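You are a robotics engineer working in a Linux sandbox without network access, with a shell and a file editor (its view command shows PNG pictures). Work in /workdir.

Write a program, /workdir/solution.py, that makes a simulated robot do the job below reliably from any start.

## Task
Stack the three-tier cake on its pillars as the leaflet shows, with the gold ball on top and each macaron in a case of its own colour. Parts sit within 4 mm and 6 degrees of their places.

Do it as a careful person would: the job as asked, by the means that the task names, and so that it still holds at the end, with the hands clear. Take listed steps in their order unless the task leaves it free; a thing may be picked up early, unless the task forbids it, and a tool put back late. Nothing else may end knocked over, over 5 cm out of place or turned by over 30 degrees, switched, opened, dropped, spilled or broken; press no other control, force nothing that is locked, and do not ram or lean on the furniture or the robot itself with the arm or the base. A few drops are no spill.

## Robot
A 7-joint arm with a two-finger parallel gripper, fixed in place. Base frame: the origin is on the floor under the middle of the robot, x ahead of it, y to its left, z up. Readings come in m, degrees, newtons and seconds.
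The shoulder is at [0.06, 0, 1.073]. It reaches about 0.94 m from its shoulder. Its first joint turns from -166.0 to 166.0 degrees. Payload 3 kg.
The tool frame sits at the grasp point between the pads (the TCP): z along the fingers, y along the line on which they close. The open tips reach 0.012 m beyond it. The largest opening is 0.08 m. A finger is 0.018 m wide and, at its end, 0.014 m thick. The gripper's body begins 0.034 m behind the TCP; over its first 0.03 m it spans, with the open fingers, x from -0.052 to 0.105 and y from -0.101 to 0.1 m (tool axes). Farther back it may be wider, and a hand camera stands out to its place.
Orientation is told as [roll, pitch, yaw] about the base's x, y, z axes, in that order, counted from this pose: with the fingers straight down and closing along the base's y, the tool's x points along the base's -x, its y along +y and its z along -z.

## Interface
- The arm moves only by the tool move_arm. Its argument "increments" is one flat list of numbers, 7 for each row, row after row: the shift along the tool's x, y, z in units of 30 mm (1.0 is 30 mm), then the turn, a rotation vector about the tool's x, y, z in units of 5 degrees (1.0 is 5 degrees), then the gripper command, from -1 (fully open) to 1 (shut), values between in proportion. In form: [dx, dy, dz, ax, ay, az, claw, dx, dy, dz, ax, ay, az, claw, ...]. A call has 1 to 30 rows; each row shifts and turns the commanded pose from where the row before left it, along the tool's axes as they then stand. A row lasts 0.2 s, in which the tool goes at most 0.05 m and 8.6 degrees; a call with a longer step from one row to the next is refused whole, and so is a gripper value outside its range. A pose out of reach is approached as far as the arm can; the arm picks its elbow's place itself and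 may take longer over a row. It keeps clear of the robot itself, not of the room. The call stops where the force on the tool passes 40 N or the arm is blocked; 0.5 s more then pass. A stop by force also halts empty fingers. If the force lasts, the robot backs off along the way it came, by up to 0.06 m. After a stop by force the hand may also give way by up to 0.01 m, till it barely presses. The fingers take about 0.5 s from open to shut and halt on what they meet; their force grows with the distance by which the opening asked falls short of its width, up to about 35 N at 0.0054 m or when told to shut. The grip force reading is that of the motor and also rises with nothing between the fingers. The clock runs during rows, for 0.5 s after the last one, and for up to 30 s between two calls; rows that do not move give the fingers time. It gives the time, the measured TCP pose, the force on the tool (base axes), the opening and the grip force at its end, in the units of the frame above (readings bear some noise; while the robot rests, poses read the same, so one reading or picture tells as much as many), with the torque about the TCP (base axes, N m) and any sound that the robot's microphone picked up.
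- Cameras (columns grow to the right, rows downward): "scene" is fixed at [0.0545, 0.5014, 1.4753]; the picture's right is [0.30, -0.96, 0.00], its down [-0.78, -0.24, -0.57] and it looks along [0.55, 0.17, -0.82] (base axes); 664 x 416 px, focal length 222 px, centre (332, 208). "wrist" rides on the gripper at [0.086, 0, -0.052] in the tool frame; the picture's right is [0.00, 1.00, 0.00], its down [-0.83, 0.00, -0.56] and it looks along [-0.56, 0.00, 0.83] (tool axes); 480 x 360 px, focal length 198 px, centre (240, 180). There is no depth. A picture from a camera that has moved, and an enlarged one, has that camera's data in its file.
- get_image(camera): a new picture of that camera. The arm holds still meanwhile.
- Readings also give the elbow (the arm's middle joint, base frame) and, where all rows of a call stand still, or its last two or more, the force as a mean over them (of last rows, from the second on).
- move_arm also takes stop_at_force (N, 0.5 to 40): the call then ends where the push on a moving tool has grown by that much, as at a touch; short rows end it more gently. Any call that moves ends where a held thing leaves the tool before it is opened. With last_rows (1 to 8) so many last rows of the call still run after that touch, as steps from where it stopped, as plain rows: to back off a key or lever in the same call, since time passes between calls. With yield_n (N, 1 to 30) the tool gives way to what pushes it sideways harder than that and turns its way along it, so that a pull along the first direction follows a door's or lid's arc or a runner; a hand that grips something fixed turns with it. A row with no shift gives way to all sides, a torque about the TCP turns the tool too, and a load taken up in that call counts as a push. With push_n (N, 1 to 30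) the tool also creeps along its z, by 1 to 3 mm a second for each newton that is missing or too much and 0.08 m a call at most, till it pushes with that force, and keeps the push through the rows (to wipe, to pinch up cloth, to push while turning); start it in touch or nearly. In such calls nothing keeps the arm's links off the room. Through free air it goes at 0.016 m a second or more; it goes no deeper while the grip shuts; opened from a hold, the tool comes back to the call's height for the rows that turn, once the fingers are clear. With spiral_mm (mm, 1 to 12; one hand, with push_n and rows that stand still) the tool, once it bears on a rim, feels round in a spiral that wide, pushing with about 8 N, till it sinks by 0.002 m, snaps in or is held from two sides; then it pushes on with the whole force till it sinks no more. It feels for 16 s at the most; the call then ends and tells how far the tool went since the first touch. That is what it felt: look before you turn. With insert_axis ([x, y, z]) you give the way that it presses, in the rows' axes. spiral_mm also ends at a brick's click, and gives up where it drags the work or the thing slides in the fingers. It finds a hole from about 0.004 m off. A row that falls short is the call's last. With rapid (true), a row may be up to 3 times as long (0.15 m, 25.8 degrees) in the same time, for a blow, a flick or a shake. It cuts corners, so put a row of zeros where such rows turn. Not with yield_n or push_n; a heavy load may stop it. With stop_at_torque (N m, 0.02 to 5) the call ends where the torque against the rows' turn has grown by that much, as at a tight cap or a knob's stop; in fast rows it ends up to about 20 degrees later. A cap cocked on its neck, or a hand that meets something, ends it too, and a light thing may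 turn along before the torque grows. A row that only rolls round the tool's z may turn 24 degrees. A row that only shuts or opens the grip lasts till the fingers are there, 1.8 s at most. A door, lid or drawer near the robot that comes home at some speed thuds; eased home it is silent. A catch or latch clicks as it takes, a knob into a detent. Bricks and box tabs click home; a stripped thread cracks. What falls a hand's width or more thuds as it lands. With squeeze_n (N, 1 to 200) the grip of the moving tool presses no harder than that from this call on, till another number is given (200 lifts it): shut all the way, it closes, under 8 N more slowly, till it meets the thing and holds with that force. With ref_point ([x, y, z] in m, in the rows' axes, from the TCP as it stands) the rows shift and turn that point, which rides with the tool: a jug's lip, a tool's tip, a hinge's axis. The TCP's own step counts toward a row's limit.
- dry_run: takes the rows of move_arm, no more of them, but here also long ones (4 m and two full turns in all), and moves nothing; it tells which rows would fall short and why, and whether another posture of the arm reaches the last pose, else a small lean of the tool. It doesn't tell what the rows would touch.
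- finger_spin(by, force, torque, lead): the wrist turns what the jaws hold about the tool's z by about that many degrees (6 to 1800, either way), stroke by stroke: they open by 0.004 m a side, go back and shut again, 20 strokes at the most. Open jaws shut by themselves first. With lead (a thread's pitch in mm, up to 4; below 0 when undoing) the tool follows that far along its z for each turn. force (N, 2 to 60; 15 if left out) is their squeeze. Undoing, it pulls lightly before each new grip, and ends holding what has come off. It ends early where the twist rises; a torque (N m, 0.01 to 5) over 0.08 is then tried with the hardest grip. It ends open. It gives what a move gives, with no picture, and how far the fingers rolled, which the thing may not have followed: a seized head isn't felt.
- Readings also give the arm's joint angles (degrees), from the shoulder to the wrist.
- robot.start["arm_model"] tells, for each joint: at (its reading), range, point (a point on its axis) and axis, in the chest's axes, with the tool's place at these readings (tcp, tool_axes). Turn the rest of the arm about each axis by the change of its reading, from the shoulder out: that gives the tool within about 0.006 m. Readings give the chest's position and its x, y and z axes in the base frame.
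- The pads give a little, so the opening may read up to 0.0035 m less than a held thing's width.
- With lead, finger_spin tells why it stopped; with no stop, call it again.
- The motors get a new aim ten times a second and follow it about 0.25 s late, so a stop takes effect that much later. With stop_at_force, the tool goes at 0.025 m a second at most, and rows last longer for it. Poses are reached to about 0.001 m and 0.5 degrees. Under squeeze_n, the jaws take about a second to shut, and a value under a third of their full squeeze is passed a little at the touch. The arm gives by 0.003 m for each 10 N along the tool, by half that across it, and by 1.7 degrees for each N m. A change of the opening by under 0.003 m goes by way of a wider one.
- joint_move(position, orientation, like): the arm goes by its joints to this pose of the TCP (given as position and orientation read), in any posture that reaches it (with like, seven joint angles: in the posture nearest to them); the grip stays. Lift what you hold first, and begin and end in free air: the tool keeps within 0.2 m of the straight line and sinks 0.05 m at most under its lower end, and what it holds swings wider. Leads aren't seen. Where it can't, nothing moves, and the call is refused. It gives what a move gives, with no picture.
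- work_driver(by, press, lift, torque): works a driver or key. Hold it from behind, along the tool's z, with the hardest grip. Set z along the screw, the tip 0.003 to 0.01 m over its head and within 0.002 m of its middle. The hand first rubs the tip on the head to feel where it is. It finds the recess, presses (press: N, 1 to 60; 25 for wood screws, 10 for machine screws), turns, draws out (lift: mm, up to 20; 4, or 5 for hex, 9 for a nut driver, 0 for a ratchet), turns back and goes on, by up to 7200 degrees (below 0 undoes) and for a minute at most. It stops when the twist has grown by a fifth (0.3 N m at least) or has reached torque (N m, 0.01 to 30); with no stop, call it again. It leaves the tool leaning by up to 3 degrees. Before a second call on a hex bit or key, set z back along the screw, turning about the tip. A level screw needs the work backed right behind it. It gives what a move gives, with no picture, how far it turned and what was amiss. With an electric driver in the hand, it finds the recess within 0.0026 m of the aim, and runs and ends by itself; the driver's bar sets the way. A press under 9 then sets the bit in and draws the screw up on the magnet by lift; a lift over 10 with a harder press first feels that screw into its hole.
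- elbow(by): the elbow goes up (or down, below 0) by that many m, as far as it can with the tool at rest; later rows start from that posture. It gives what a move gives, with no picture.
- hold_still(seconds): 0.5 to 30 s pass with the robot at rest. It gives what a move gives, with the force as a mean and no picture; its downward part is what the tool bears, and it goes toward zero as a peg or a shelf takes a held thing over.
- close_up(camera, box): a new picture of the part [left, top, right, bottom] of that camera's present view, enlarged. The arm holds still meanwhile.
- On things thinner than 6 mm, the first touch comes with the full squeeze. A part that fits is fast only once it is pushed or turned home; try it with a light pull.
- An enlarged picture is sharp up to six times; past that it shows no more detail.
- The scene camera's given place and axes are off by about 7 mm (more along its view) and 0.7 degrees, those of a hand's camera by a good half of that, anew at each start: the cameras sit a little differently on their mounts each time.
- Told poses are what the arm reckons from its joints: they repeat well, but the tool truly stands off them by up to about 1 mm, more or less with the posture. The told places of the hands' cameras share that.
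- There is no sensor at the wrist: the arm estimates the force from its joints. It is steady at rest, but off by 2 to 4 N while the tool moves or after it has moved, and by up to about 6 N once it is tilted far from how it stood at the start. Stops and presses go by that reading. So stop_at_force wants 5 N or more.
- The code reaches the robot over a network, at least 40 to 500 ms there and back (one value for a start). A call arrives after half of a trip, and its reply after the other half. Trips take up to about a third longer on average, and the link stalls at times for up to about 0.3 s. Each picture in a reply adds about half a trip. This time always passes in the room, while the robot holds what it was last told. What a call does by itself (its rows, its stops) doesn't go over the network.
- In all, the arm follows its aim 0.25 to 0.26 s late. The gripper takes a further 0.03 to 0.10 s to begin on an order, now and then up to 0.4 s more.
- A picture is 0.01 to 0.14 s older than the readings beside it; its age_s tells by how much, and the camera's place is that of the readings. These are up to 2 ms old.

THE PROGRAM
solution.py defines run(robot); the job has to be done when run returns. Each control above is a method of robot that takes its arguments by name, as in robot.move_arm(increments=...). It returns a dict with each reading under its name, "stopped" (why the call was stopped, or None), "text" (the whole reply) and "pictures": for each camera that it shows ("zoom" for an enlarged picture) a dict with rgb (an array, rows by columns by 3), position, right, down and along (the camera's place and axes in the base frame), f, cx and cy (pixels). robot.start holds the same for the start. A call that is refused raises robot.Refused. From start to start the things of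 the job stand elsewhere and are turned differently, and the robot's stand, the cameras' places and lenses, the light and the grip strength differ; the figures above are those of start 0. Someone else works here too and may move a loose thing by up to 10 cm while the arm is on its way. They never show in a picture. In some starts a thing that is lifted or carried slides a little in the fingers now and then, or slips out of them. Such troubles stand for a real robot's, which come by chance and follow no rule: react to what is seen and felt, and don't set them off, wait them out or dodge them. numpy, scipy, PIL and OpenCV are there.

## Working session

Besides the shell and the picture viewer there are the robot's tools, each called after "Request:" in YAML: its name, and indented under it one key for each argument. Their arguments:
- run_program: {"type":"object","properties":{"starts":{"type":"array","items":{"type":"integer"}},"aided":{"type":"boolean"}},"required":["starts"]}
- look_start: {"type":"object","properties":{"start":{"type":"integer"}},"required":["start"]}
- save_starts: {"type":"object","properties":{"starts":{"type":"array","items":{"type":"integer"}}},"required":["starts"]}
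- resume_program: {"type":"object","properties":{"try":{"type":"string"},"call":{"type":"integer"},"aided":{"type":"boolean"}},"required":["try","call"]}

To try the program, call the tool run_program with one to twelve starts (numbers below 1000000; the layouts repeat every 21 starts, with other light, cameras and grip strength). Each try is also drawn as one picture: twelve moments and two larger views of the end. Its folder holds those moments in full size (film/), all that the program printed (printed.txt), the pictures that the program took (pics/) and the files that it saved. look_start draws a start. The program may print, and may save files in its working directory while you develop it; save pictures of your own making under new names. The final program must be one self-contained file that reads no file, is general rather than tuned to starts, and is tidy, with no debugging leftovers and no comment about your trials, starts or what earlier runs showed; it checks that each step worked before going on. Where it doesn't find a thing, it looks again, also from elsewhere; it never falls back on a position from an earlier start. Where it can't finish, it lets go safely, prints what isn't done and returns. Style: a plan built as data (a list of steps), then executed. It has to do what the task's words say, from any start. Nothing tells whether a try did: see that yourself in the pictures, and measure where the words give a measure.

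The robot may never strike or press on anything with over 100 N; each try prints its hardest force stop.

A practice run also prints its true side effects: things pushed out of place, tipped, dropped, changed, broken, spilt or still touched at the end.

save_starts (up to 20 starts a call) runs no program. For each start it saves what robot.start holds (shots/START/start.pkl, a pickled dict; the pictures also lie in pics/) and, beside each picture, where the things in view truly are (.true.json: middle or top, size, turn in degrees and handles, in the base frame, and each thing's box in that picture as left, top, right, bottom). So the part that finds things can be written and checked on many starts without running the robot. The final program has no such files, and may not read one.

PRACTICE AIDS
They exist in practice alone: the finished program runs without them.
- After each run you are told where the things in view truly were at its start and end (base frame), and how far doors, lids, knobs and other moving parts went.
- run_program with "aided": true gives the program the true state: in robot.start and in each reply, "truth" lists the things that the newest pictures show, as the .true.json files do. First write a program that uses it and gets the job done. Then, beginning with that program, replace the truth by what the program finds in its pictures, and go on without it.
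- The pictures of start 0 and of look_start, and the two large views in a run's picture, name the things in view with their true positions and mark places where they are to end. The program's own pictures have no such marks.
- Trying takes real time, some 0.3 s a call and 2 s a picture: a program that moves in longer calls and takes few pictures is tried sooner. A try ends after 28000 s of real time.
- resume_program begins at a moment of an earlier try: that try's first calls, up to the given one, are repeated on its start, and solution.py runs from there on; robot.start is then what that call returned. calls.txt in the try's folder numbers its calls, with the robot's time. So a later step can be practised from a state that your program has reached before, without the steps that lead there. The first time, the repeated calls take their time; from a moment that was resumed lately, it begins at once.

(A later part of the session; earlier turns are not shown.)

```bash
cd /workdir; cat src/40_find.py src/50_scene.py
```

```text
# ----------------------------------------------------------------------------------------- finders

def chart_below(view, height, step=0.002):
    """A map of what a view shows steeply enough."""
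    drop = view.pose.p[2] - height
    return Map(flat(view.pose.p) + height * Z, min(1.2 * drop + 0.03, 0.55), step)


def spot_cake(view, counter):
    """Where a large blue disc stands on gold, roughly."""
    chart = Map(flat(SHOULDER) + (counter + 0.05) * Z, 1.0, 0.005)
    blue, shown = chart.draw(view, "blue")
    gold = chart.draw(view, "gold")[0] * shown
    score = np.minimum(chart.mean(blue * shown > 0.5, 0, 0.08), 1.5 * chart.mean(gold > 0.5, 0.095, 0.16))
    return [flat(p) + counter * Z for p, _ in chart.peaks([score], 0.22, 0.3, 1)]


def spot_sockets(tier, view, chart, least=0.45):
    """Poses at which a tier's four dark sockets show on a map at the height of its top."""
    light, shown = chart.draw(view, "light")
    inner, outer = tier.ring
    darkness = np.tanh(2 * (chart.mean(light, inner, outer + 0.002) - chart.mean(light, 0, inner - 0.003))) * shown
    darkness = cv2.GaussianBlur(np.sqrt(np.maximum(darkness, 0)), (0, 0), 0.0012 / chart.step)
    yaws = range(0, 90, 3)
    scores = [np.prod([slid_image(darkness, turn(Z, yaw) @ socket / chart.step) for socket in tier.sockets], axis=0) ** 0.5
              for yaw in yaws]
    return [upright(p - tier.height * Z, yaws[k]) for p, k in chart.peaks(scores, least, 0.08, 2)]


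def spot_discs(view, colour, height, radius, cake):
    """Where patches of a colour and size lie off the cake board."""
    chart = chart_below(view, height)
    tint = np.prod(chart.draw(view, colour), axis=0) * (np.linalg.norm(flat(chart.points - cake.p), axis=2) > BOTTOM.BOARD + 0.004)
    score = chart.mean(tint, 0, radius) - 2.4 * chart.mean(tint, 1.7 * radius + 0.01, 1.7 * radius + 0.018)
    return [p for p, _ in chart.peaks([score], 0.3, 2.6 * radius, 16)]


def spot_slate(view, counter):
    """Points of the counter that something flat and dark covers."""
    chart = chart_below(view, counter, 0.01)
    light, shown = chart.draw(view, "light")
    return chart.points[chart.mean((light < -0.4) * shown * (chart.draw(view, "blue")[0] < 0.3), 0, 0.025) > 0.8]


def spot_rack(view, counter):
    chart = chart_below(view, counter + 0.025, 0.004)
    wood = np.prod(chart.draw(view, "wood"), axis=0)
    length, width, _ = np.subtract(RACK.HIGH, RACK.LOW)
    yaws = range(0, 180, 4)
    scores = [2.2 * chart.bar(wood, yaw, length, width) - 2.0 * chart.bar(wood, yaw, length + 0.04, width + 0.04) for yaw in yaws]
    return [upright(flat(p) + counter * Z, yaws[k]) for p, k in chart.peaks(scores, 0.25, 0.15, 2)]


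def evidence_of(shape, view, height, known):
    """A picture of how much each pixel looks like the middle of a part; what the known bodies cover counts as unseen."""
    width = shape.width * view.f / (view.pose.p[2] - height)
    tint = cv2.GaussianBlur(view.channel(shape.colour), (0, 0), width / 5)
    evidence = tint * np.max([view.standing_out(scale * width, len(shape.core) > 1) for scale in (1.0, 1.6)], axis=0)
    for body in known:
        outline = cv2.convexHull(np.int32(np.clip(view.project(body), -3000, 3000)))
        cv2.polylines(cv2.fillConvexPoly(evidence, outline, UNSEEN), [outline], True, UNSEEN, 4)
    return np.where(view.channel("free") > 0, evidence, np.float32(UNSEEN))


def spot_strays(shape, views, centre, known, solids, most=5):
    """Poses near a point of the counter at which a part stands out in all views, and rests on the counter or the solids."""
    pictures = [evidence_of(shape, view, centre[2] + 0.03, known) for view in views]

    def evidence(points):
        grids = (np.float32(view.project(points)).reshape(len(points), -1, 2) for view in views)
        seen = [cv2.remap(picture, grid, None, cv2.INTER_LINEAR, borderValue=UNSEEN) for picture, grid in zip(pictures, grids)]
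        return (np.prod(np.add(seen, 0.1), axis=0) ** (1 / len(views))).reshape(points.shape[:-1])

    def gaps(points):
        return np.minimum(clearance(points[..., None, :], solids), points[..., 2] - centre[2]) - shape.width / 2

    def cores(middles, axes):
        return middles[:, None, None] + axes[..., None, :] * shape.core[:, None]

    def likeliest_axes(middles):
        axes = directions(600)[:300 if len(shape.core) > 1 else 1]
        return axes[np.argsort(-evidence(cores(middles, axes)).mean(axis=2) - (axes[:, 2] == 1), axis=1)[:, :6]]

    cells = centre + np.stack(np.meshgrid(span(0.25, 0.004), span(0.25, 0.004), np.arange(0.008, 0.33, 0.004)), axis=-1)
    cells = cells.reshape(-1, 3)[np.argsort(-np.concatenate([evidence(layer).ravel() for layer in cells]))[:60000]]
    cells = cells[np.abs(gaps(cells) - shape.core[-1] / 2) < shape.core[-1] / 2 + 0.3 * shape.width][:5000]
    if not len(cells):
        return []
    axes = np.vstack([likeliest_axes(cells[first:first + 20]) for first in range(0, len(cells), 20)])
    gap, half = gaps(cores(cells, axes)), len(shape.core) // 2
    rests = (gap[..., :half + 1].min(axis=2) < 0.005) & ((gap[..., half:].min(axis=2) < 0.005) | (axes[..., 2] == 1))
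    scores, found = evidence(cores(cells, axes)).mean(axis=2) * rests * (gap.min(axis=2) > -0.3 * shape.width), []
    while len(found) < most and scores.max() > 0.25:
        cell, axis = np.unravel_index(scores.argmax(), scores.shape)
        found.append(shape.centred(cells[cell], pointing(axes[cell, axis])))
        scores[clearance(cells[:, None], shape.solids(found[-1])) < 0.006] = 0
    return found


def measure_stray(shape, views, guess, solids, rounds=1):
    """Measures a part of which little more than the place is known."""
    gauge, pose = Gauge(shape, views, solids), guess
    for _ in range(rounds):
        rough = gauge.hunt(pose, (5, 5, 4, 7, 7, 7))
        rivals = sorted(shape.lookalikes(rough), key=lambda rival: -gauge.contrast(rival, 0.002))[:3]
        starts = [pose, rough] + [gauge.hunt(rival, (2, 2, 2, 4, 4, 4), (0.002, 0.0012), 600) for rival in rivals]
        pose, support = max((gauge.fit(start, (4, 4, 4, 6, 6, 6)) for start in starts), key=lambda found: found[1])
    return pose if isinstance(shape, Tier) else min(shape.variants(pose), key=lambda variant: variant.lean).unspun, support


def measure_rack(view, guess, solids):
    """The rack's pose, turned so that its row of gold pillars is where the picture has it."""
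    gauge = Gauge(RACK, [view], solids)
    start = gauge.search(guess, (span(9, 3), span(9, 3), [0], [0], [0], span(6, 2)), 0.003)
    pose, support = gauge.fit(guess, (10, 10, 0, 0, 0, 6), start=start)

    def gold_row(candidate):
        tops = np.array([(candidate @ place)(z * Z) for shape, place in RACK.stock() if shape is SHORT for z in (0.07, 0.08, 0.09)])
        return view.sample("yellow", view.project(tops)).mean()

    return max((pose, pose @ spin(180)), key=gold_row), support


def measure_loose(shape, views, guess, solids, reach=0.009):
    """Measures a part that rests near a guessed pose."""
    gauge, shifts = Gauge(shape, views, solids), span(reach * 1e3, 1.5)
    start = gauge.search(guess, (shifts, shifts, [0], [0], [0], [0]), 0.0015)
    if isinstance(shape, Tier):
        return gauge.fit(guess, (10, 10, 1, 0.7, 0.7, 4 * (len(shape.sockets) > 1)), start=start)
    return gauge.fit(guess, (10, 10, 2.5, 5, 5, 5), start=start)


def measure_ball(views, centre, solids):
    """Measures a ball that lies on its stick, whichever way that points."""
    axes = turn(Y, 74.0)
    guess, gauge = Pose(centre - axes @ BALL.middle, axes), Gauge(BALL, views, solids)
    poses = [guess.turned(turn(Z, yaw), centre) for yaw in range(0, 360, 20)]
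    starts = [gauge.search(pose, (span(4, 2), span(4, 2), [0], [0], [0], span(10, 2.5)), 0.0015) for pose in poses]
    ranked = sorted((gauge.changed(pose, start) for pose, start in zip(poses, starts)), key=gauge.contrast)
    return max((gauge.fit(pose, (10, 10, 2.5, 4, 4, 8)) for pose in ranked[-2:]), key=lambda found: found[1])


def find_stick(views, pose, solids):
    """The ball's pose, turned to where the views show its stick side-on as a crisp and bright bar, if they do anywhere."""
    axes, centre, solids = directions(12000), pose(BALL.middle), solids + BALL.solids(pose)[:1]
    points = centre - axes[:, None] * np.linspace(BALL.RADIUS + 0.003, 0.05, 12)[:, None]
    shown, count = 0.0, 3.0
    for view in views:
        across = np.cross(axes[:, None], unit(points - view.pose.p))
        light = [view.sample("light", view.project(points + offset * unit(across))) for offset in (-0.004, -0.002, 0.002, 0.004)]
        seen = view.shows(view.project(points)) & ~hidden(points.reshape(-1, 3), view.pose.p, solids).reshape(len(axes), -1)
        weights = seen * np.sum(across ** 2, axis=2)
        steps = np.clip(np.minimum(light[1] - light[0], light[2] - light[3]) / 0.12, 0, 1)
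        shown += np.sum(weights * steps * view.sample("white", view.project(points)), axis=1)
        count += weights.sum(axis=1)
    return BALL.centred(centre, pointing(axes[np.argmax(shown / count)])) if np.max(shown / count) > 0.47 else pose


def measure_feet(tier, views, pose, solids):
    """The tier's pose, turned to where low views show its feet."""
    gauge = Gauge(Feet(tier), views, solids)
    guess = max((pose @ spin(yaw) for yaw in np.arange(-45, 45, 2.0)), key=lambda p: gauge.contrast(p, 0.001))
    seen, support = gauge.fit(guess, (0.7, 0.7, 0.5, 0, 0, 3), (0.0015, 0.0008))
    return pose @ spin(seen.yaw - pose.yaw), support


def landmarks(views):
    """Points in space of the features that two views share."""
    sift, seen, points = cv2.SIFT_create(1500, contrastThreshold=0.015), [], [np.zeros((0, 3))]
    for view in views:
        grey, free = (cv2.resize(np.uint8(image), None, fx=2, fy=2, interpolation=cv2.INTER_CUBIC)
                      for image in (view.rgb.mean(axis=2), view.channel("free")))
        keys, marks = sift.detectAndCompute(grey, free)
        if len(keys) > 10:
            seen.append((view.pose.p, view.ray((np.array([key.pt for key in keys]) - 0.5) / 2), marks))
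    for (a, rays_a, marks_a), (b, rays_b, marks_b) in itertools.combinations(seen, 2):
        pairs = np.array([(m.queryIdx, m.trainIdx) for m, n in cv2.BFMatcher().knnMatch(marks_a, marks_b, k=2)
                          if m.distance < 0.8 * n.distance], int).reshape(-1, 2)
        u, v = rays_a[pairs[:, 0]], rays_b[pairs[:, 1]]
        normal = np.cross(u, v)
        size = np.maximum(np.sum(normal * normal, axis=1), 1e-9)
        s, t = (np.sum(np.cross(b - a, ray) * normal, axis=1) / size for ray in (v, u))
        p, q = a + s[:, None] * u, b + t[:, None] * v
        points.append(((p + q) / 2)[(np.linalg.norm(p - q, axis=1) < 0.003) & (size > 0.02) & (s > 0.1) & (t > 0.1)])
    return np.vstack(points)


def find_leaflet(views, cake):
    """The pose of the steep, printed sheet behind the cake, or None."""
    points = landmarks(views)
    points = points[(points[:, 2] > cake.p[2] + 0.025) & (np.linalg.norm(flat(points - cake.p), axis=1) > 0.17)]
    if len(points) < 40:
        return None
    a, b, c = points[np.random.default_rng(0).integers(len(points), size=(3, 1500))]
    normals = unit(np.cross(b - a, c - a))
    on_plane = np.abs(normals @ points.T - np.sum(normals * a, axis=1)[:, None]) < 0.004
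    points = points[on_plane[np.argmax(on_plane.sum(axis=1) * (np.linalg.norm(flat(normals), axis=1) > 0.6))]]
    if len(points) < 40:
        return None
    middle = points.mean(axis=0)
    normal = np.linalg.svd(points - middle, full_matrices=False)[2][2]
    normal = normal * np.sign(normal @ (SHOULDER - middle))
    along = unit(np.cross(Z, normal))
    up = np.cross(normal, along)
    guess = Pose(middle - up * (middle[2] - cake.p[2]) / up[2], np.column_stack([along, up, normal]))
    gauge = Gauge(LEAFLET, views, frame=guess.R)
    return gauge.changed(guess, gauge.search(guess, (span(120, 2), [0], [0], [0], [0], [0]), 0.004))


def find_brink(views, solids, origin, yaws, stretch):
    """The edge of the counter that has about one of these directions, some way out from a point on the counter, or None."""
    brink, found, slack = Brink(*stretch), [], float(len(yaws) > 1)

    def agreement(pose):
        """A line on the floor fits in one view only, so the best view is left out."""
        return sum(sorted(Gauge(brink, [view], solids).contrast(pose, 0.003) for view in views)[:-1])

    for yaw, distance in itertools.product(yaws, (0.2, 0.35, 0.5)):
        guess = upright(origin - distance * heading(yaw + 90), yaw)
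        gauge = Gauge(brink, views, solids, guess.R)
        rough = gauge.changed(guess, gauge.search(guess, ([0], span(80, 3), [0], [0], [0], span(8 * slack, 0.5)), 0.003))
        found.append(gauge.fit(rough, (0, 6, 0, 0, 0, slack), (0.006, 0.004)))
    return max((pose for pose, support in found if support > 0.5 and agreement(pose) > 25), key=agreement, default=None)


def calibrate(lens, views, cake):
    """Finds how the hand camera sits, and with it the bottom tier, from views of the sockets."""
    traces, clear = [], 0
    for view in views:
        gauge = Gauge(SOCKETS, [view])
        for rough in spot_sockets(BOTTOM, view, Map(cake(BOTTOM.height * Z), 0.1, 0.001), 0.2)[:1]:
            rough = upright(rough.p, cake.yaw + wrap(rough.yaw - cake.yaw, 90))
            seen, support = gauge.fit(rough, (9, 9, 9, 1, 1, 3), (0.002, 0.0012, 0.0007))
            if support > 0.7:
                traces, clear = traces + [(edge, trace(edge, seen, 0.0006)) for edge in gauge.edges(seen)], clear + 1
    if clear < 4:
        raise Trouble("the bottom tier's sockets aren't clear in the pictures")

    def apply(values):
        lens.mount = Pose(values[:3] / 1e3, turn(values[3:6]))
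        return upright(cake.p + values[6:9] / 1e3, cake.yaw + values[9])

    doubt, values = np.array([4, 4, 6, 0.4, 0.4, 0.4, 50, 50, 50, 10]), np.zeros(10)
    for near in (5.0, 0.4):
        values = least_squares(lambda v: np.r_[misses(apply(v), traces), 0.3 * v / doubt], values,
                               loss="soft_l1", f_scale=near).x
    if np.median(np.abs(misses(apply(values), traces))) > 0.4:
        raise Trouble("the views of the bottom tier disagree")
    return apply(values)


def counter_colour(view, centre):
    points = np.vstack([circle(radius, 0.0, 120) for radius in np.arange(0.165, 0.25, 0.01)]) + centre
    pixels = view.project(points)
    u, v = pixels[view.shows(pixels)].round().astype(int).T
    colours = view.rgb[v, u]
    colours = colours[colours.sum(axis=1) > np.percentile(colours.sum(axis=1), 35)]
    return np.float32(np.median(colours, axis=0))


def read_cases(view, cake):
    """The colour of each of the six cases and its place on the bottom tier; yellow is what is neither pink nor teal."""
    def tints(first):
        places = BOTTOM.CASE_CIRCLE * heading(first + 60.0 * np.arange(6)) + BOTTOM.BOARD_TOP * Z
        pixels = view.project(cake(places[:, None] + circle(0.012, 0.0, 12)))
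        return places, np.array([view.sample(colour, pixels).mean(axis=1) for colour in ("pink", "teal")])

    places, shares = max((tints(first) for first in (15.0, 45.0)), key=lambda found: found[1].sum())
    colours = [("pink", "teal")[share.argmax()] if share.max() > 0.3 else "yellow" for share in shares.T]
    if any(colours.count(colour) != 2 for colour in MACARONS):
        raise Trouble("the cases' colours aren't clear")
    return list(zip(colours, places))


# ------------------------------------------------------------------------------------------- scene

class Scene:
    """What stands where. The first of the built and of the racked things carries the others."""

    def __init__(self, start):
        self.counter = USUAL_COUNTER_HEIGHT
        self.scene_camera = Drum(Pose(start["pictures"]["scene"]["position"]), 0.05, -0.02, 0.3)
        self.fixtures, self.built, self.racked, self.loose = [], [], [], []
        self.front = self.side = None
        self.covered, self.cases = [], []

    @property
    def cake(self):
        return self.built[0].pose

    def tier(self, shape):
        return next(thing for thing in self.built if thing.shape is shape)

    def solids(self, *without):
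        return self.fixtures + solids_of(thing for thing in self.built + self.racked + self.loose if thing not in without)

    def above_counter(self, points):
        """Distances from the counter, which ends a little before its front edge once that is known."""
        height = points[..., 2] - self.counter
        return signed_distance(np.array([height, -self.front.inverse(points)[..., 1] - 0.004])) if self.front else height

    def inland(self, points):
        """How far points lie within the counter's edges."""
        return np.minimum(self.front.inverse(points)[..., 1], self.side.inverse(points)[..., 1])

    def free_spots(self, thing, keep_off=()):
        """Some places on the counter, well apart, where a part can be left; the near, roomy and well reached first."""
        chart = Map(self.cake.p, 0.6, 0.01)
        spots, inside = chart.points, self.inland(chart.points)
        room = clearance(spots[:, :, None] + 0.01 * Z, self.solids(thing) + self.covered + list(keep_off), 0.2) - thing.shape.size
        way, reach = (np.linalg.norm(flat(spots - point), axis=2) for point in (thing.middle, SHOULDER))
        scores = 2 - 0.4 * way - np.abs(reach - 0.55) + 4 * np.minimum(room, 0.07) + 2 * np.minimum(inside, 0.11)
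        return [spot for spot, _ in chart.peaks([scores * (room > 0.012) * (inside > 0.06) * (inside < 0.4)], 0.0, 0.07, 5)]

    def can_slide(self, tier, spots, solids):
        """Whether a tier has a straight and free way over the counter to each spot."""
        lanes = np.linspace(tier.pose.p, spots, 20, axis=1)[:, :, None] + 0.01 * Z
        room = clearance(lanes, solids + self.covered, 0.15) - tier.shape.rim
        return room.min(axis=1) > np.minimum(0.012, room[:, 0] - 0.001)

    def districts(self):
        """Points spread over the part of the counter that is within reach."""
        points = [self.front([self.front.inverse(self.cake.p)[0] + along, inward, 0.0]) for along in span(0.9, 0.3) for inward in (0.15, 0.42)]
        return [point for point in points if apart(point, SHOULDER) < 0.85 and self.inland(point) > 0]

    def parts(self, shape):
        return [thing for thing in self.racked + self.loose if thing.shape is shape]

    def missing(self, shape):
        """Whether fewer parts of a shape are known than the job has."""
        return sum(thing.shape is shape for thing in self.built + self.racked + self.loose) < shape.count

    def used_up(self, shape):
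        return sum(thing.shape is shape for thing in self.built) >= shape.count

    def forget(self, thing):
        for group in (self.built, self.racked, self.loose):
            if thing in group:
                group.remove(thing)

    @staticmethod
    def carry(group, pose):
        change = pose @ group[0].pose.inverse
        for thing in group:
            thing.pose = change @ thing.pose

    def note_edges(self, views):
        """The counter's edge toward the robot, its end on the left of the cake, and where it is covered."""
        cake, solids = self.cake.p, self.solids()
        self.front = find_brink(views, solids, cake, azimuth(cake) - 90 + span(45, 15), (-0.5, 0.5))
        self.side = self.front and find_brink(views, solids, self.front(self.front.inverse(cake) * X), [self.front.yaw - 90], (-0.25, -0.01))
        if not self.side:
            raise Trouble("the counter's edges aren't clear in the pictures")
        dark = np.unique(np.round(np.vstack([spot_slate(view, self.counter) for view in views]) / 0.02), axis=0) * 0.02
        self.covered = [Drum(Pose(p), 0.02, -0.02, 0.02) for p in dark if self.inland(p) > 0.02]

    def note_rack(self, view):
        solids = self.fixtures + solids_of(self.built)
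        for guess in spot_rack(view, self.counter):
            if view.shows(view.project(RACK.solids(guess)[0].corners)).all() and apart(guess.p, self.cake.p) > BOTTOM.BOARD + 0.03:
                pose, support = measure_rack(view, guess, solids)
                if support > 0.5 and self.racked:
                    self.carry(self.racked, pose)
                elif support > 0.5:
                    self.racked = [Thing(RACK, pose)] + [Thing(shape, pose @ place) for shape, place in RACK.stock()]

    def sightings(self, view):
        """The parts on the counter that a view shows."""
        solids = self.fixtures + solids_of(self.built + self.racked)

        def free(point):
            return apart(point, SHOULDER) < 0.98 and self.inland(point) > 0 and not hidden(point[None], view.pose.p, solids, 0.005)[0]

        def spots(colour, height, radius):
            return [flat(p) + self.counter * Z for p in spot_discs(view, colour, self.counter + height, radius, self.cake) if free(p)]

        found = [(MIDDLE, *measure_loose(MIDDLE, [view], pose, solids), 0.33)
                 for pose in spot_sockets(MIDDLE, view, chart_below(view, self.counter + MIDDLE.height)) if free(pose(MIDDLE.middle))]
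        found += [(TOP, *measure_loose(TOP, [view], upright(p), solids, 0.015), 0.45) for p in spots("blue", 0.05, 0.03)]
        for colour, shape in MACARONS.items():
            found += [(shape, *measure_loose(shape, [view], upright(p), solids), 0.33) for p in spots(colour, 0.018, 0.013)]
        found += [(BALL, *measure_ball([view], p + BALL.RADIUS * Z, solids), 0.7) for p in spots("gold", BALL.RADIUS, 0.011)]
        return [Thing(shape, pose) for shape, pose, support, least in sorted(found, key=lambda entry: entry[3] - entry[2])
                if support > least and view.shows(view.project(pose(shape.skin))).mean() > 0.85]

    def support(self, thing, view):
        """How well a view bears a thing out; middling where it doesn't show the thing's place plainly."""
        points, solids = thing.pose(thing.shape.skin), self.solids(thing)
        in_plain_view = (angle_between(view.pose.p - thing.middle, Z) < 40 and view.shows(view.project(points)).all()
                         and hidden(points, view.pose.p, solids).mean() < 0.3)
        return Gauge(thing.shape, [view], solids).fit(thing.pose, (2, 2, 2, 2, 2, 2))[1] if in_plain_view else 0.5

    def rests(self, thing, slack=0.002):
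        """Whether a part touches something without being sunk into it, unless that may be a hole."""
        gap, sinking = (min(clearance(points, self.solids(thing)), points[:, 2].min() - self.counter)
                        for points in map(thing.pose, (thing.shape.skin, thing.shape.flesh)))
        return gap < 5 * slack and (sinking > -slack or thing.may_stand_in_hole)

    def admit(self, thing, pose, views):
        """Gives a part a measured pose, raised out of the counter, if it rests there and shows its colour."""
        shape, rough = thing.shape, thing.pose
        thing.pose = pose.shifted(max(self.counter + shape.resting(shape.middle)[2] - pose(shape.middle)[2], 0.0) * Z)
        if isinstance(shape, Tier) or (self.rests(thing) and Gauge(shape, views, self.solids(thing)).tint(pose) > 0.35):
            return True
        thing.pose = rough
        return False

    def note(self, view):
        """Brings the loose things and the rack up to date with a view; where two would overlap, the surer or larger counts."""
        self.note_rack(view)
        supports = {thing: self.support(thing, view) for thing in self.loose}
        doubtful = self.sightings(view) + [thing for thing in self.loose if 0.4 <= supports[thing] < 0.8]
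        self.loose = [thing for thing in self.loose if supports[thing] >= 0.8]
        for thing in sorted(doubtful, key=lambda thing: not isinstance(thing.shape, Tier)):
            vacant = clearance(thing.middle[None], solids_of(self.racked[:1] + self.loose)) > 0.003
            if vacant and (thing in supports or self.admit(thing, thing.pose, [view])):
                self.loose.append(thing)
        self.loose = [thing for thing in self.loose if not self.used_up(thing.shape)]

    def nests(self, shape):
        """Poses in the holes and hollows into which a part may have dropped."""
        if isinstance(shape, Macaron):
            return [self.cake @ spin(yaw) @ Pose(self.cases[0][1]) for yaw in range(0, 360, 30)]
        holes = [rack.pose @ place for rack in self.racked[:1] for _, place in RACK.stock()]
        holes += [tier.pose @ floor for tier in self.built if isinstance(tier.shape, Tier) for floor in tier.shape.socket_floors]
        return [] if isinstance(shape, Tier) else holes

    def strays(self, shape, views, point):
        """Where a lost part may lie near a point, the likeliest first; the board's gold is first masked, as it drowns the rest."""
        parts = [thing for thing in self.built if not isinstance(thing.shape, Tier)] + self.racked[1:] + self.loose
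        known = [thing.pose(thing.shape.skin) for thing in parts] + [block.corners for block in self.fixtures]
        known += [self.cake(place + circle(BOTTOM.CASE_RADIUS)) for colour, place in self.cases if MACARONS[colour] is shape]
        solids, board = self.solids(), self.cake(circle(BOTTOM.BOARD, BOTTOM.BOARD_TOP))

        def vacant(pose):
            middle = pose(shape.middle)
            return apart(middle, point) < 0.36 and self.inland(middle) > -0.005 and clearance(middle[None], solids_of(parts)) > 0.004

        def tinted(pose):
            return np.mean([view.sample(shape.colour, view.project(pose(shape.middle + circle(shape.width / 4)))) for view in views]) > 0.3

        guesses = [pose for masks in (known + [board], known) for pose in spot_strays(shape, views, point, masks, solids)]
        found = [measure_stray(shape, views, guess, solids) for guess in guesses + self.nests(shape) if vacant(guess)]
        things = []
        for pose, support in sorted(found, key=lambda entry: -entry[1]):
            thing = Thing(shape, pose)
            new = clearance(thing.middle[None], solids_of(things)) > 0
            if support > 0.55 and new and vacant(pose) and tinted(pose) and self.rests(thing, 0.004):
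                things.append(thing)
        return things[:4]
```

```bash
cd /workdir; cat src/60_hand.py
```

```text
# -------------------------------------------------------------------------------------------- hand

class Hand:
    """Plans and makes the moves of the hand, its camera and what it holds, clear of the scene."""

    def __init__(self, robot, scene):
        self.robot, self.scene, self.arm = robot, scene, Arm(robot)
        self.lens = Lens(np.median(robot.start["pictures"]["wrist"]["rgb"].reshape(-1, 3), axis=0))
        self.held = self.grip = None
        self.barred = []

    @property
    def load(self):
        """The held part where it is now; its pose in self.held is in the tool's frame."""
        return Thing(self.held.shape, self.arm.pose @ self.held.pose)

    def skin(self):
        load = [self.held.pose(self.held.shape.skin)] if self.held else []
        return np.vstack([HAND_SKIN, finger_skin(self.arm.opening)] + load)

    def seen_as(self, shape):
        """What the hand camera sees of a part between the fingers."""
        return Profile(shape) if isinstance(shape, UpperTier) and angle_between(self.arm.pose.axis, -Z) > 60 else shape

    def room(self, poses, skin, solids, floor=0.0):
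        """How far the skin stays from the solids, and from a floor over the counter, in each pose."""
        points = np.array([pose(skin) for pose in poses]).reshape(-1, len(skin), 3)
        return np.minimum(clearance(points, solids), self.scene.above_counter(points).min(axis=1) - floor)

    def elbow_room(self, poses, solids):
        """How far the arm's links stay from the solids and the counter, however the elbow swivels on the way."""
        links = np.concatenate([Postures(poses, swivel).links for swivel in (-30, 0, 30)], axis=1)
        return np.minimum(clearance(links, solids, 0.12), self.scene.above_counter(links).min(axis=1)) - Postures.LINK_RADIUS

    def strain(self, poses):
        """The arm's strain in each pose; being near the scene camera adds to it."""
        postures = Postures(poses)
        return postures.strain + 2.0 * (clearance(postures.links, [self.scene.scene_camera], 0.1) < Postures.LINK_RADIUS)

    def rate(self, poses, opening, solids):
        """The cost of working in each pose with the fingers at an opening; poses to which no way was found are barred."""
        places, axes = np.array([pose.p for pose in poses]), np.array([pose.R for pose in poses])
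        costs = self.strain(poses) + np.square(np.degrees(np.arccos(np.clip(-axes[:, 2, 2], -1, 1))) / 45)
        for pose in self.barred:
            costs[(np.linalg.norm(places - pose.p, axis=1) < 0.025) & (np.linalg.norm(axes - pose.R, axis=(1, 2)) < 0.3)] = np.inf
        for gauge, least, ample in ((lambda left: self.room(left, finger_skin(opening), solids, -0.001), 0.001, 0.008),
                                    (lambda left: self.room(left, HAND_SKIN, solids), 0.003, 0.025),
                                    (lambda left: self.elbow_room(left, solids), 0.005, 0.04)):
            left = np.flatnonzero(np.isfinite(costs))
            if len(left):
                room = gauge([poses[k] for k in left])
                costs[left] += np.where(room > least, 3 * np.square(np.maximum(1 - room / ample, 0)), np.inf)
        return costs

    def detour(self, poses):
        """How long the way to each pose is, roughly."""
        q = Postures([self.arm.aim] + poses).angles
        return np.linalg.norm([pose.p - self.arm.aim.p for pose in poses], axis=1) / 0.5 + np.abs(q[1:, 6] - q[0, 6]) / 300

    def routes(self, goal, margin):
        """Ways that clear the scene: the straight one, and the lowest ones up, across and down, some of them bowed."""
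        start, skin, solids = self.arm.aim, self.skin(), self.scene.solids()

        def room(poses, floor=0.0):
            return np.minimum(self.room(poses, skin, solids, floor), self.elbow_room(poses, solids))

        def raised(end, height, pull):
            radius = apart(end.p, SHOULDER)
            outward = np.clip(radius - pull, min(radius, 0.42), max(radius, 0.68)) - radius
            return end.shifted(max(height - end.p[2], 0) * Z + outward * unit(flat(end.p - SHOULDER)))

        ends = np.minimum(room([start, goal]), margin) - 0.003
        direct = line(start, goal)
        distance, angle = start.gap(goal)
        floor, least = (0.0, ends.min()) if distance < 0.03 and angle < 15 else (0.03, margin)
        if room(direct, floor).min() > least:
            yield direct
        for pull in (0.0, 0.08, -0.06, 0.18):
            for height in np.arange(min(start.p[2], goal.p[2]), CEILING + 0.02, 0.02):
                a, b = (raised(end, height, pull) for end in (start, goal))
                legs = line(start, a), line(a, b), line(b, goal)
                if room([a] + legs[1], 0.03).min() > margin and all(room(leg).min() > end for leg, end in zip(legs[::2], ends)):
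                    yield legs[0] + legs[1] + legs[2]
                    break

    def ways(self, goals):
        """The numbers of the goals with ways to them that the arm can follow; ways that strain the wrist come last."""
        for easy, margins in ((True, (0.02, 0.008)), (False, (0.012,))):
            for (number, goal), margin in itertools.product(enumerate(goals), margins):
                for path in self.routes(goal, margin):
                    postures = Postures(path)
                    if postures.bent and np.isfinite(postures.strain).all() == easy and self.arm.can_follow(path):
                        yield number, path

    def travel(self, *goals):
        """Goes to the first of the poses to which there is a way, and gives its number."""
        found = next(self.ways(goals), None) or (self.unbend() and next(self.ways(goals), None))
        if not found:
            raise NoWay("there is no clear way to the next pose")
        self.arm.move(found[1], self.held.shape.speed if self.held else Shape.speed, rest=2)
        self.settle()
        return found[0]

    def swing_to(self, goal):
        """Goes by the joints to a pose in the plain posture, if the hand sweeps through free air; tells whether it did."""
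        like = Postures([goal]).angles[0]
        sweep = [self.arm.pose_at(joints) for joints in np.linspace(self.arm.joints, like, 25)]
        room = self.room(sweep, self.skin(), self.scene.solids())
        return room.min() > min(0.04, max(room[0] - 0.002, 0.015)) and self.arm.go_by_joints(goal, like)

    def unbend(self):
        """Takes the wrist out of a backward bend, from which straight ways run into its limits; tells whether it did."""
        here = self.arm.aim
        goals = [Pose(here.p + up * Z + out * heading(azimuth(here.p)), hand_axes(winding(here) + yaw))
                 for up, out, yaw in itertools.product((0.06, 0.14, 0.24), (0.0, -0.08, 0.08), (0, -40, 40))]
        return self.arm.joints[5] < 15 and any(
            self.swing_to(goal) for goal, cost in zip(goals, self.viewing_costs(goals)) if cost < 1.0)

    def settle(self):
        """Brings the arm back to its plain posture; going by the joints does it fully, but sways the tool."""
        if self.arm.askew and (self.held or not self.swing_to(self.arm.aim)):
            self.arm.raise_elbow()

    def rise(self, height, speed=0.06):
        self.arm.move([self.arm.aim.shifted(min(height, CEILING - self.arm.aim.p[2]) * Z)], speed)

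    def come_inland(self):
        """Takes a load that overhangs the counter's edge in over the counter, as far as there is room."""
        solids, path = self.scene.solids(), [self.arm.aim.shifted(way * self.scene.front.R[:, 1]) for way in np.arange(0.0, 0.07, 0.005)]
        free = np.minimum(self.room(path, self.skin(), solids), self.elbow_room(path, solids)) > 0.015
        path = list(itertools.compress(path, np.cumprod(free & np.isfinite(self.strain(path)))))
        if len(path) > 1 and self.arm.can_follow(path):
            self.arm.move(path, 0.06, rest=2)

    def picture(self):
        return View(self.robot.get_image(camera="wrist")["pictures"]["wrist"], self.lens, self.arm.opening)

    def close_up(self, thing, margin=0.014):
        """An enlarged picture of the part of the view that holds a thing."""
        camera = self.arm.pose @ CAMERA @ self.lens.mount
        whole = self.robot.start["pictures"]["wrist"]
        size = np.array(whole["rgb"].shape[1::-1])
        local = camera.inverse(thing.pose(thing.shape.skin))
        pixels = np.clip(size / 2 + whole["f"] * local[:, :2] / np.maximum(local[:, 2:], 0.01), 0, size)
        border = margin * whole["f"] / max(np.median(local[:, 2]), 0.08)
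        half = size / 2 * np.clip(((np.ptp(pixels, axis=0) + 2 * border) / size).max(), 1 / 6, 1)
        centre = np.clip((pixels.min(axis=0) + pixels.max(axis=0)) / 2, half, size - half)
        reply = self.robot.close_up(camera="wrist", box=[int(round(v)) for v in (*(centre - half), *(centre + half))])
        return View(reply["pictures"]["zoom"], self.lens, self.arm.opening)

    def viewing_costs(self, poses):
        solids = self.scene.solids()
        room = np.minimum(self.room(poses, self.skin(), solids), self.elbow_room(poses, solids))
        return np.where((room > 0.022) & (np.array([pose.p[2] for pose in poses]) <= CEILING), self.strain(poses), np.inf)

    def look_at(self, thing, distance=0.22, slant=18.0, avoid=None):
        """Brings the camera to where it has a free view of a thing, if asked from another side than before."""
        point, poses, costs = thing.middle, [], []
        for side, off_axis, steeper, farther in itertools.product(range(-90, 200, 30), (12, 26, 42, 56), (-12, 0, 8), (1.0, 1.35)):
            yaw, angle = azimuth(point) + side, slant + steeper
            back = np.cos(np.radians(angle)) * Z - np.sin(np.radians(angle)) * heading(yaw)
            poses.append(camera_at(point + distance * farther * back, hand_axes(yaw, off_axis - angle)))
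            costs.append(abs(steeper) * slant / 700 + farther + abs(off_axis - 26) / 50
                         + (2 * (angle_between(back, avoid - point) < 15) if avoid is not None else 0))
        costs = np.array(costs) + self.detour(poses) + self.viewing_costs(poses)
        marks, others, order = thing.pose(thing.shape.skin[::3]), self.scene.solids(thing), cheapest(costs, 60)
        for k in order:
            costs[k] += 6 * hidden(marks, poses[k](CAMERA.p), others).mean()
        self.travel(*(poses[k] for k in sorted(order, key=costs.__getitem__)[:5]))

    def view_from_above(self, point, height=0.46, pitch=18):
        """A wide view from over a point, or from as near to it as the arm gets."""
        direction, radius = azimuth(point), np.clip(apart(point, SHOULDER), 0.3, 0.62)
        choices = np.array(list(itertools.product((0.0, -0.04, -0.08, -0.13, 0.05), (0.0, -0.04, 0.04), (0, -30, 30))))
        poses = [camera_at(flat(SHOULDER) + (radius + out) * heading(direction) + (self.scene.counter + height + up) * Z,
                           hand_axes(direction + side, pitch)) for out, up, side in choices]
        self.travel(*(poses[k] for k in cheapest(np.abs(choices) @ [30, 40, 0.05] + self.viewing_costs(poses), 5)))
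        return self.picture()
```

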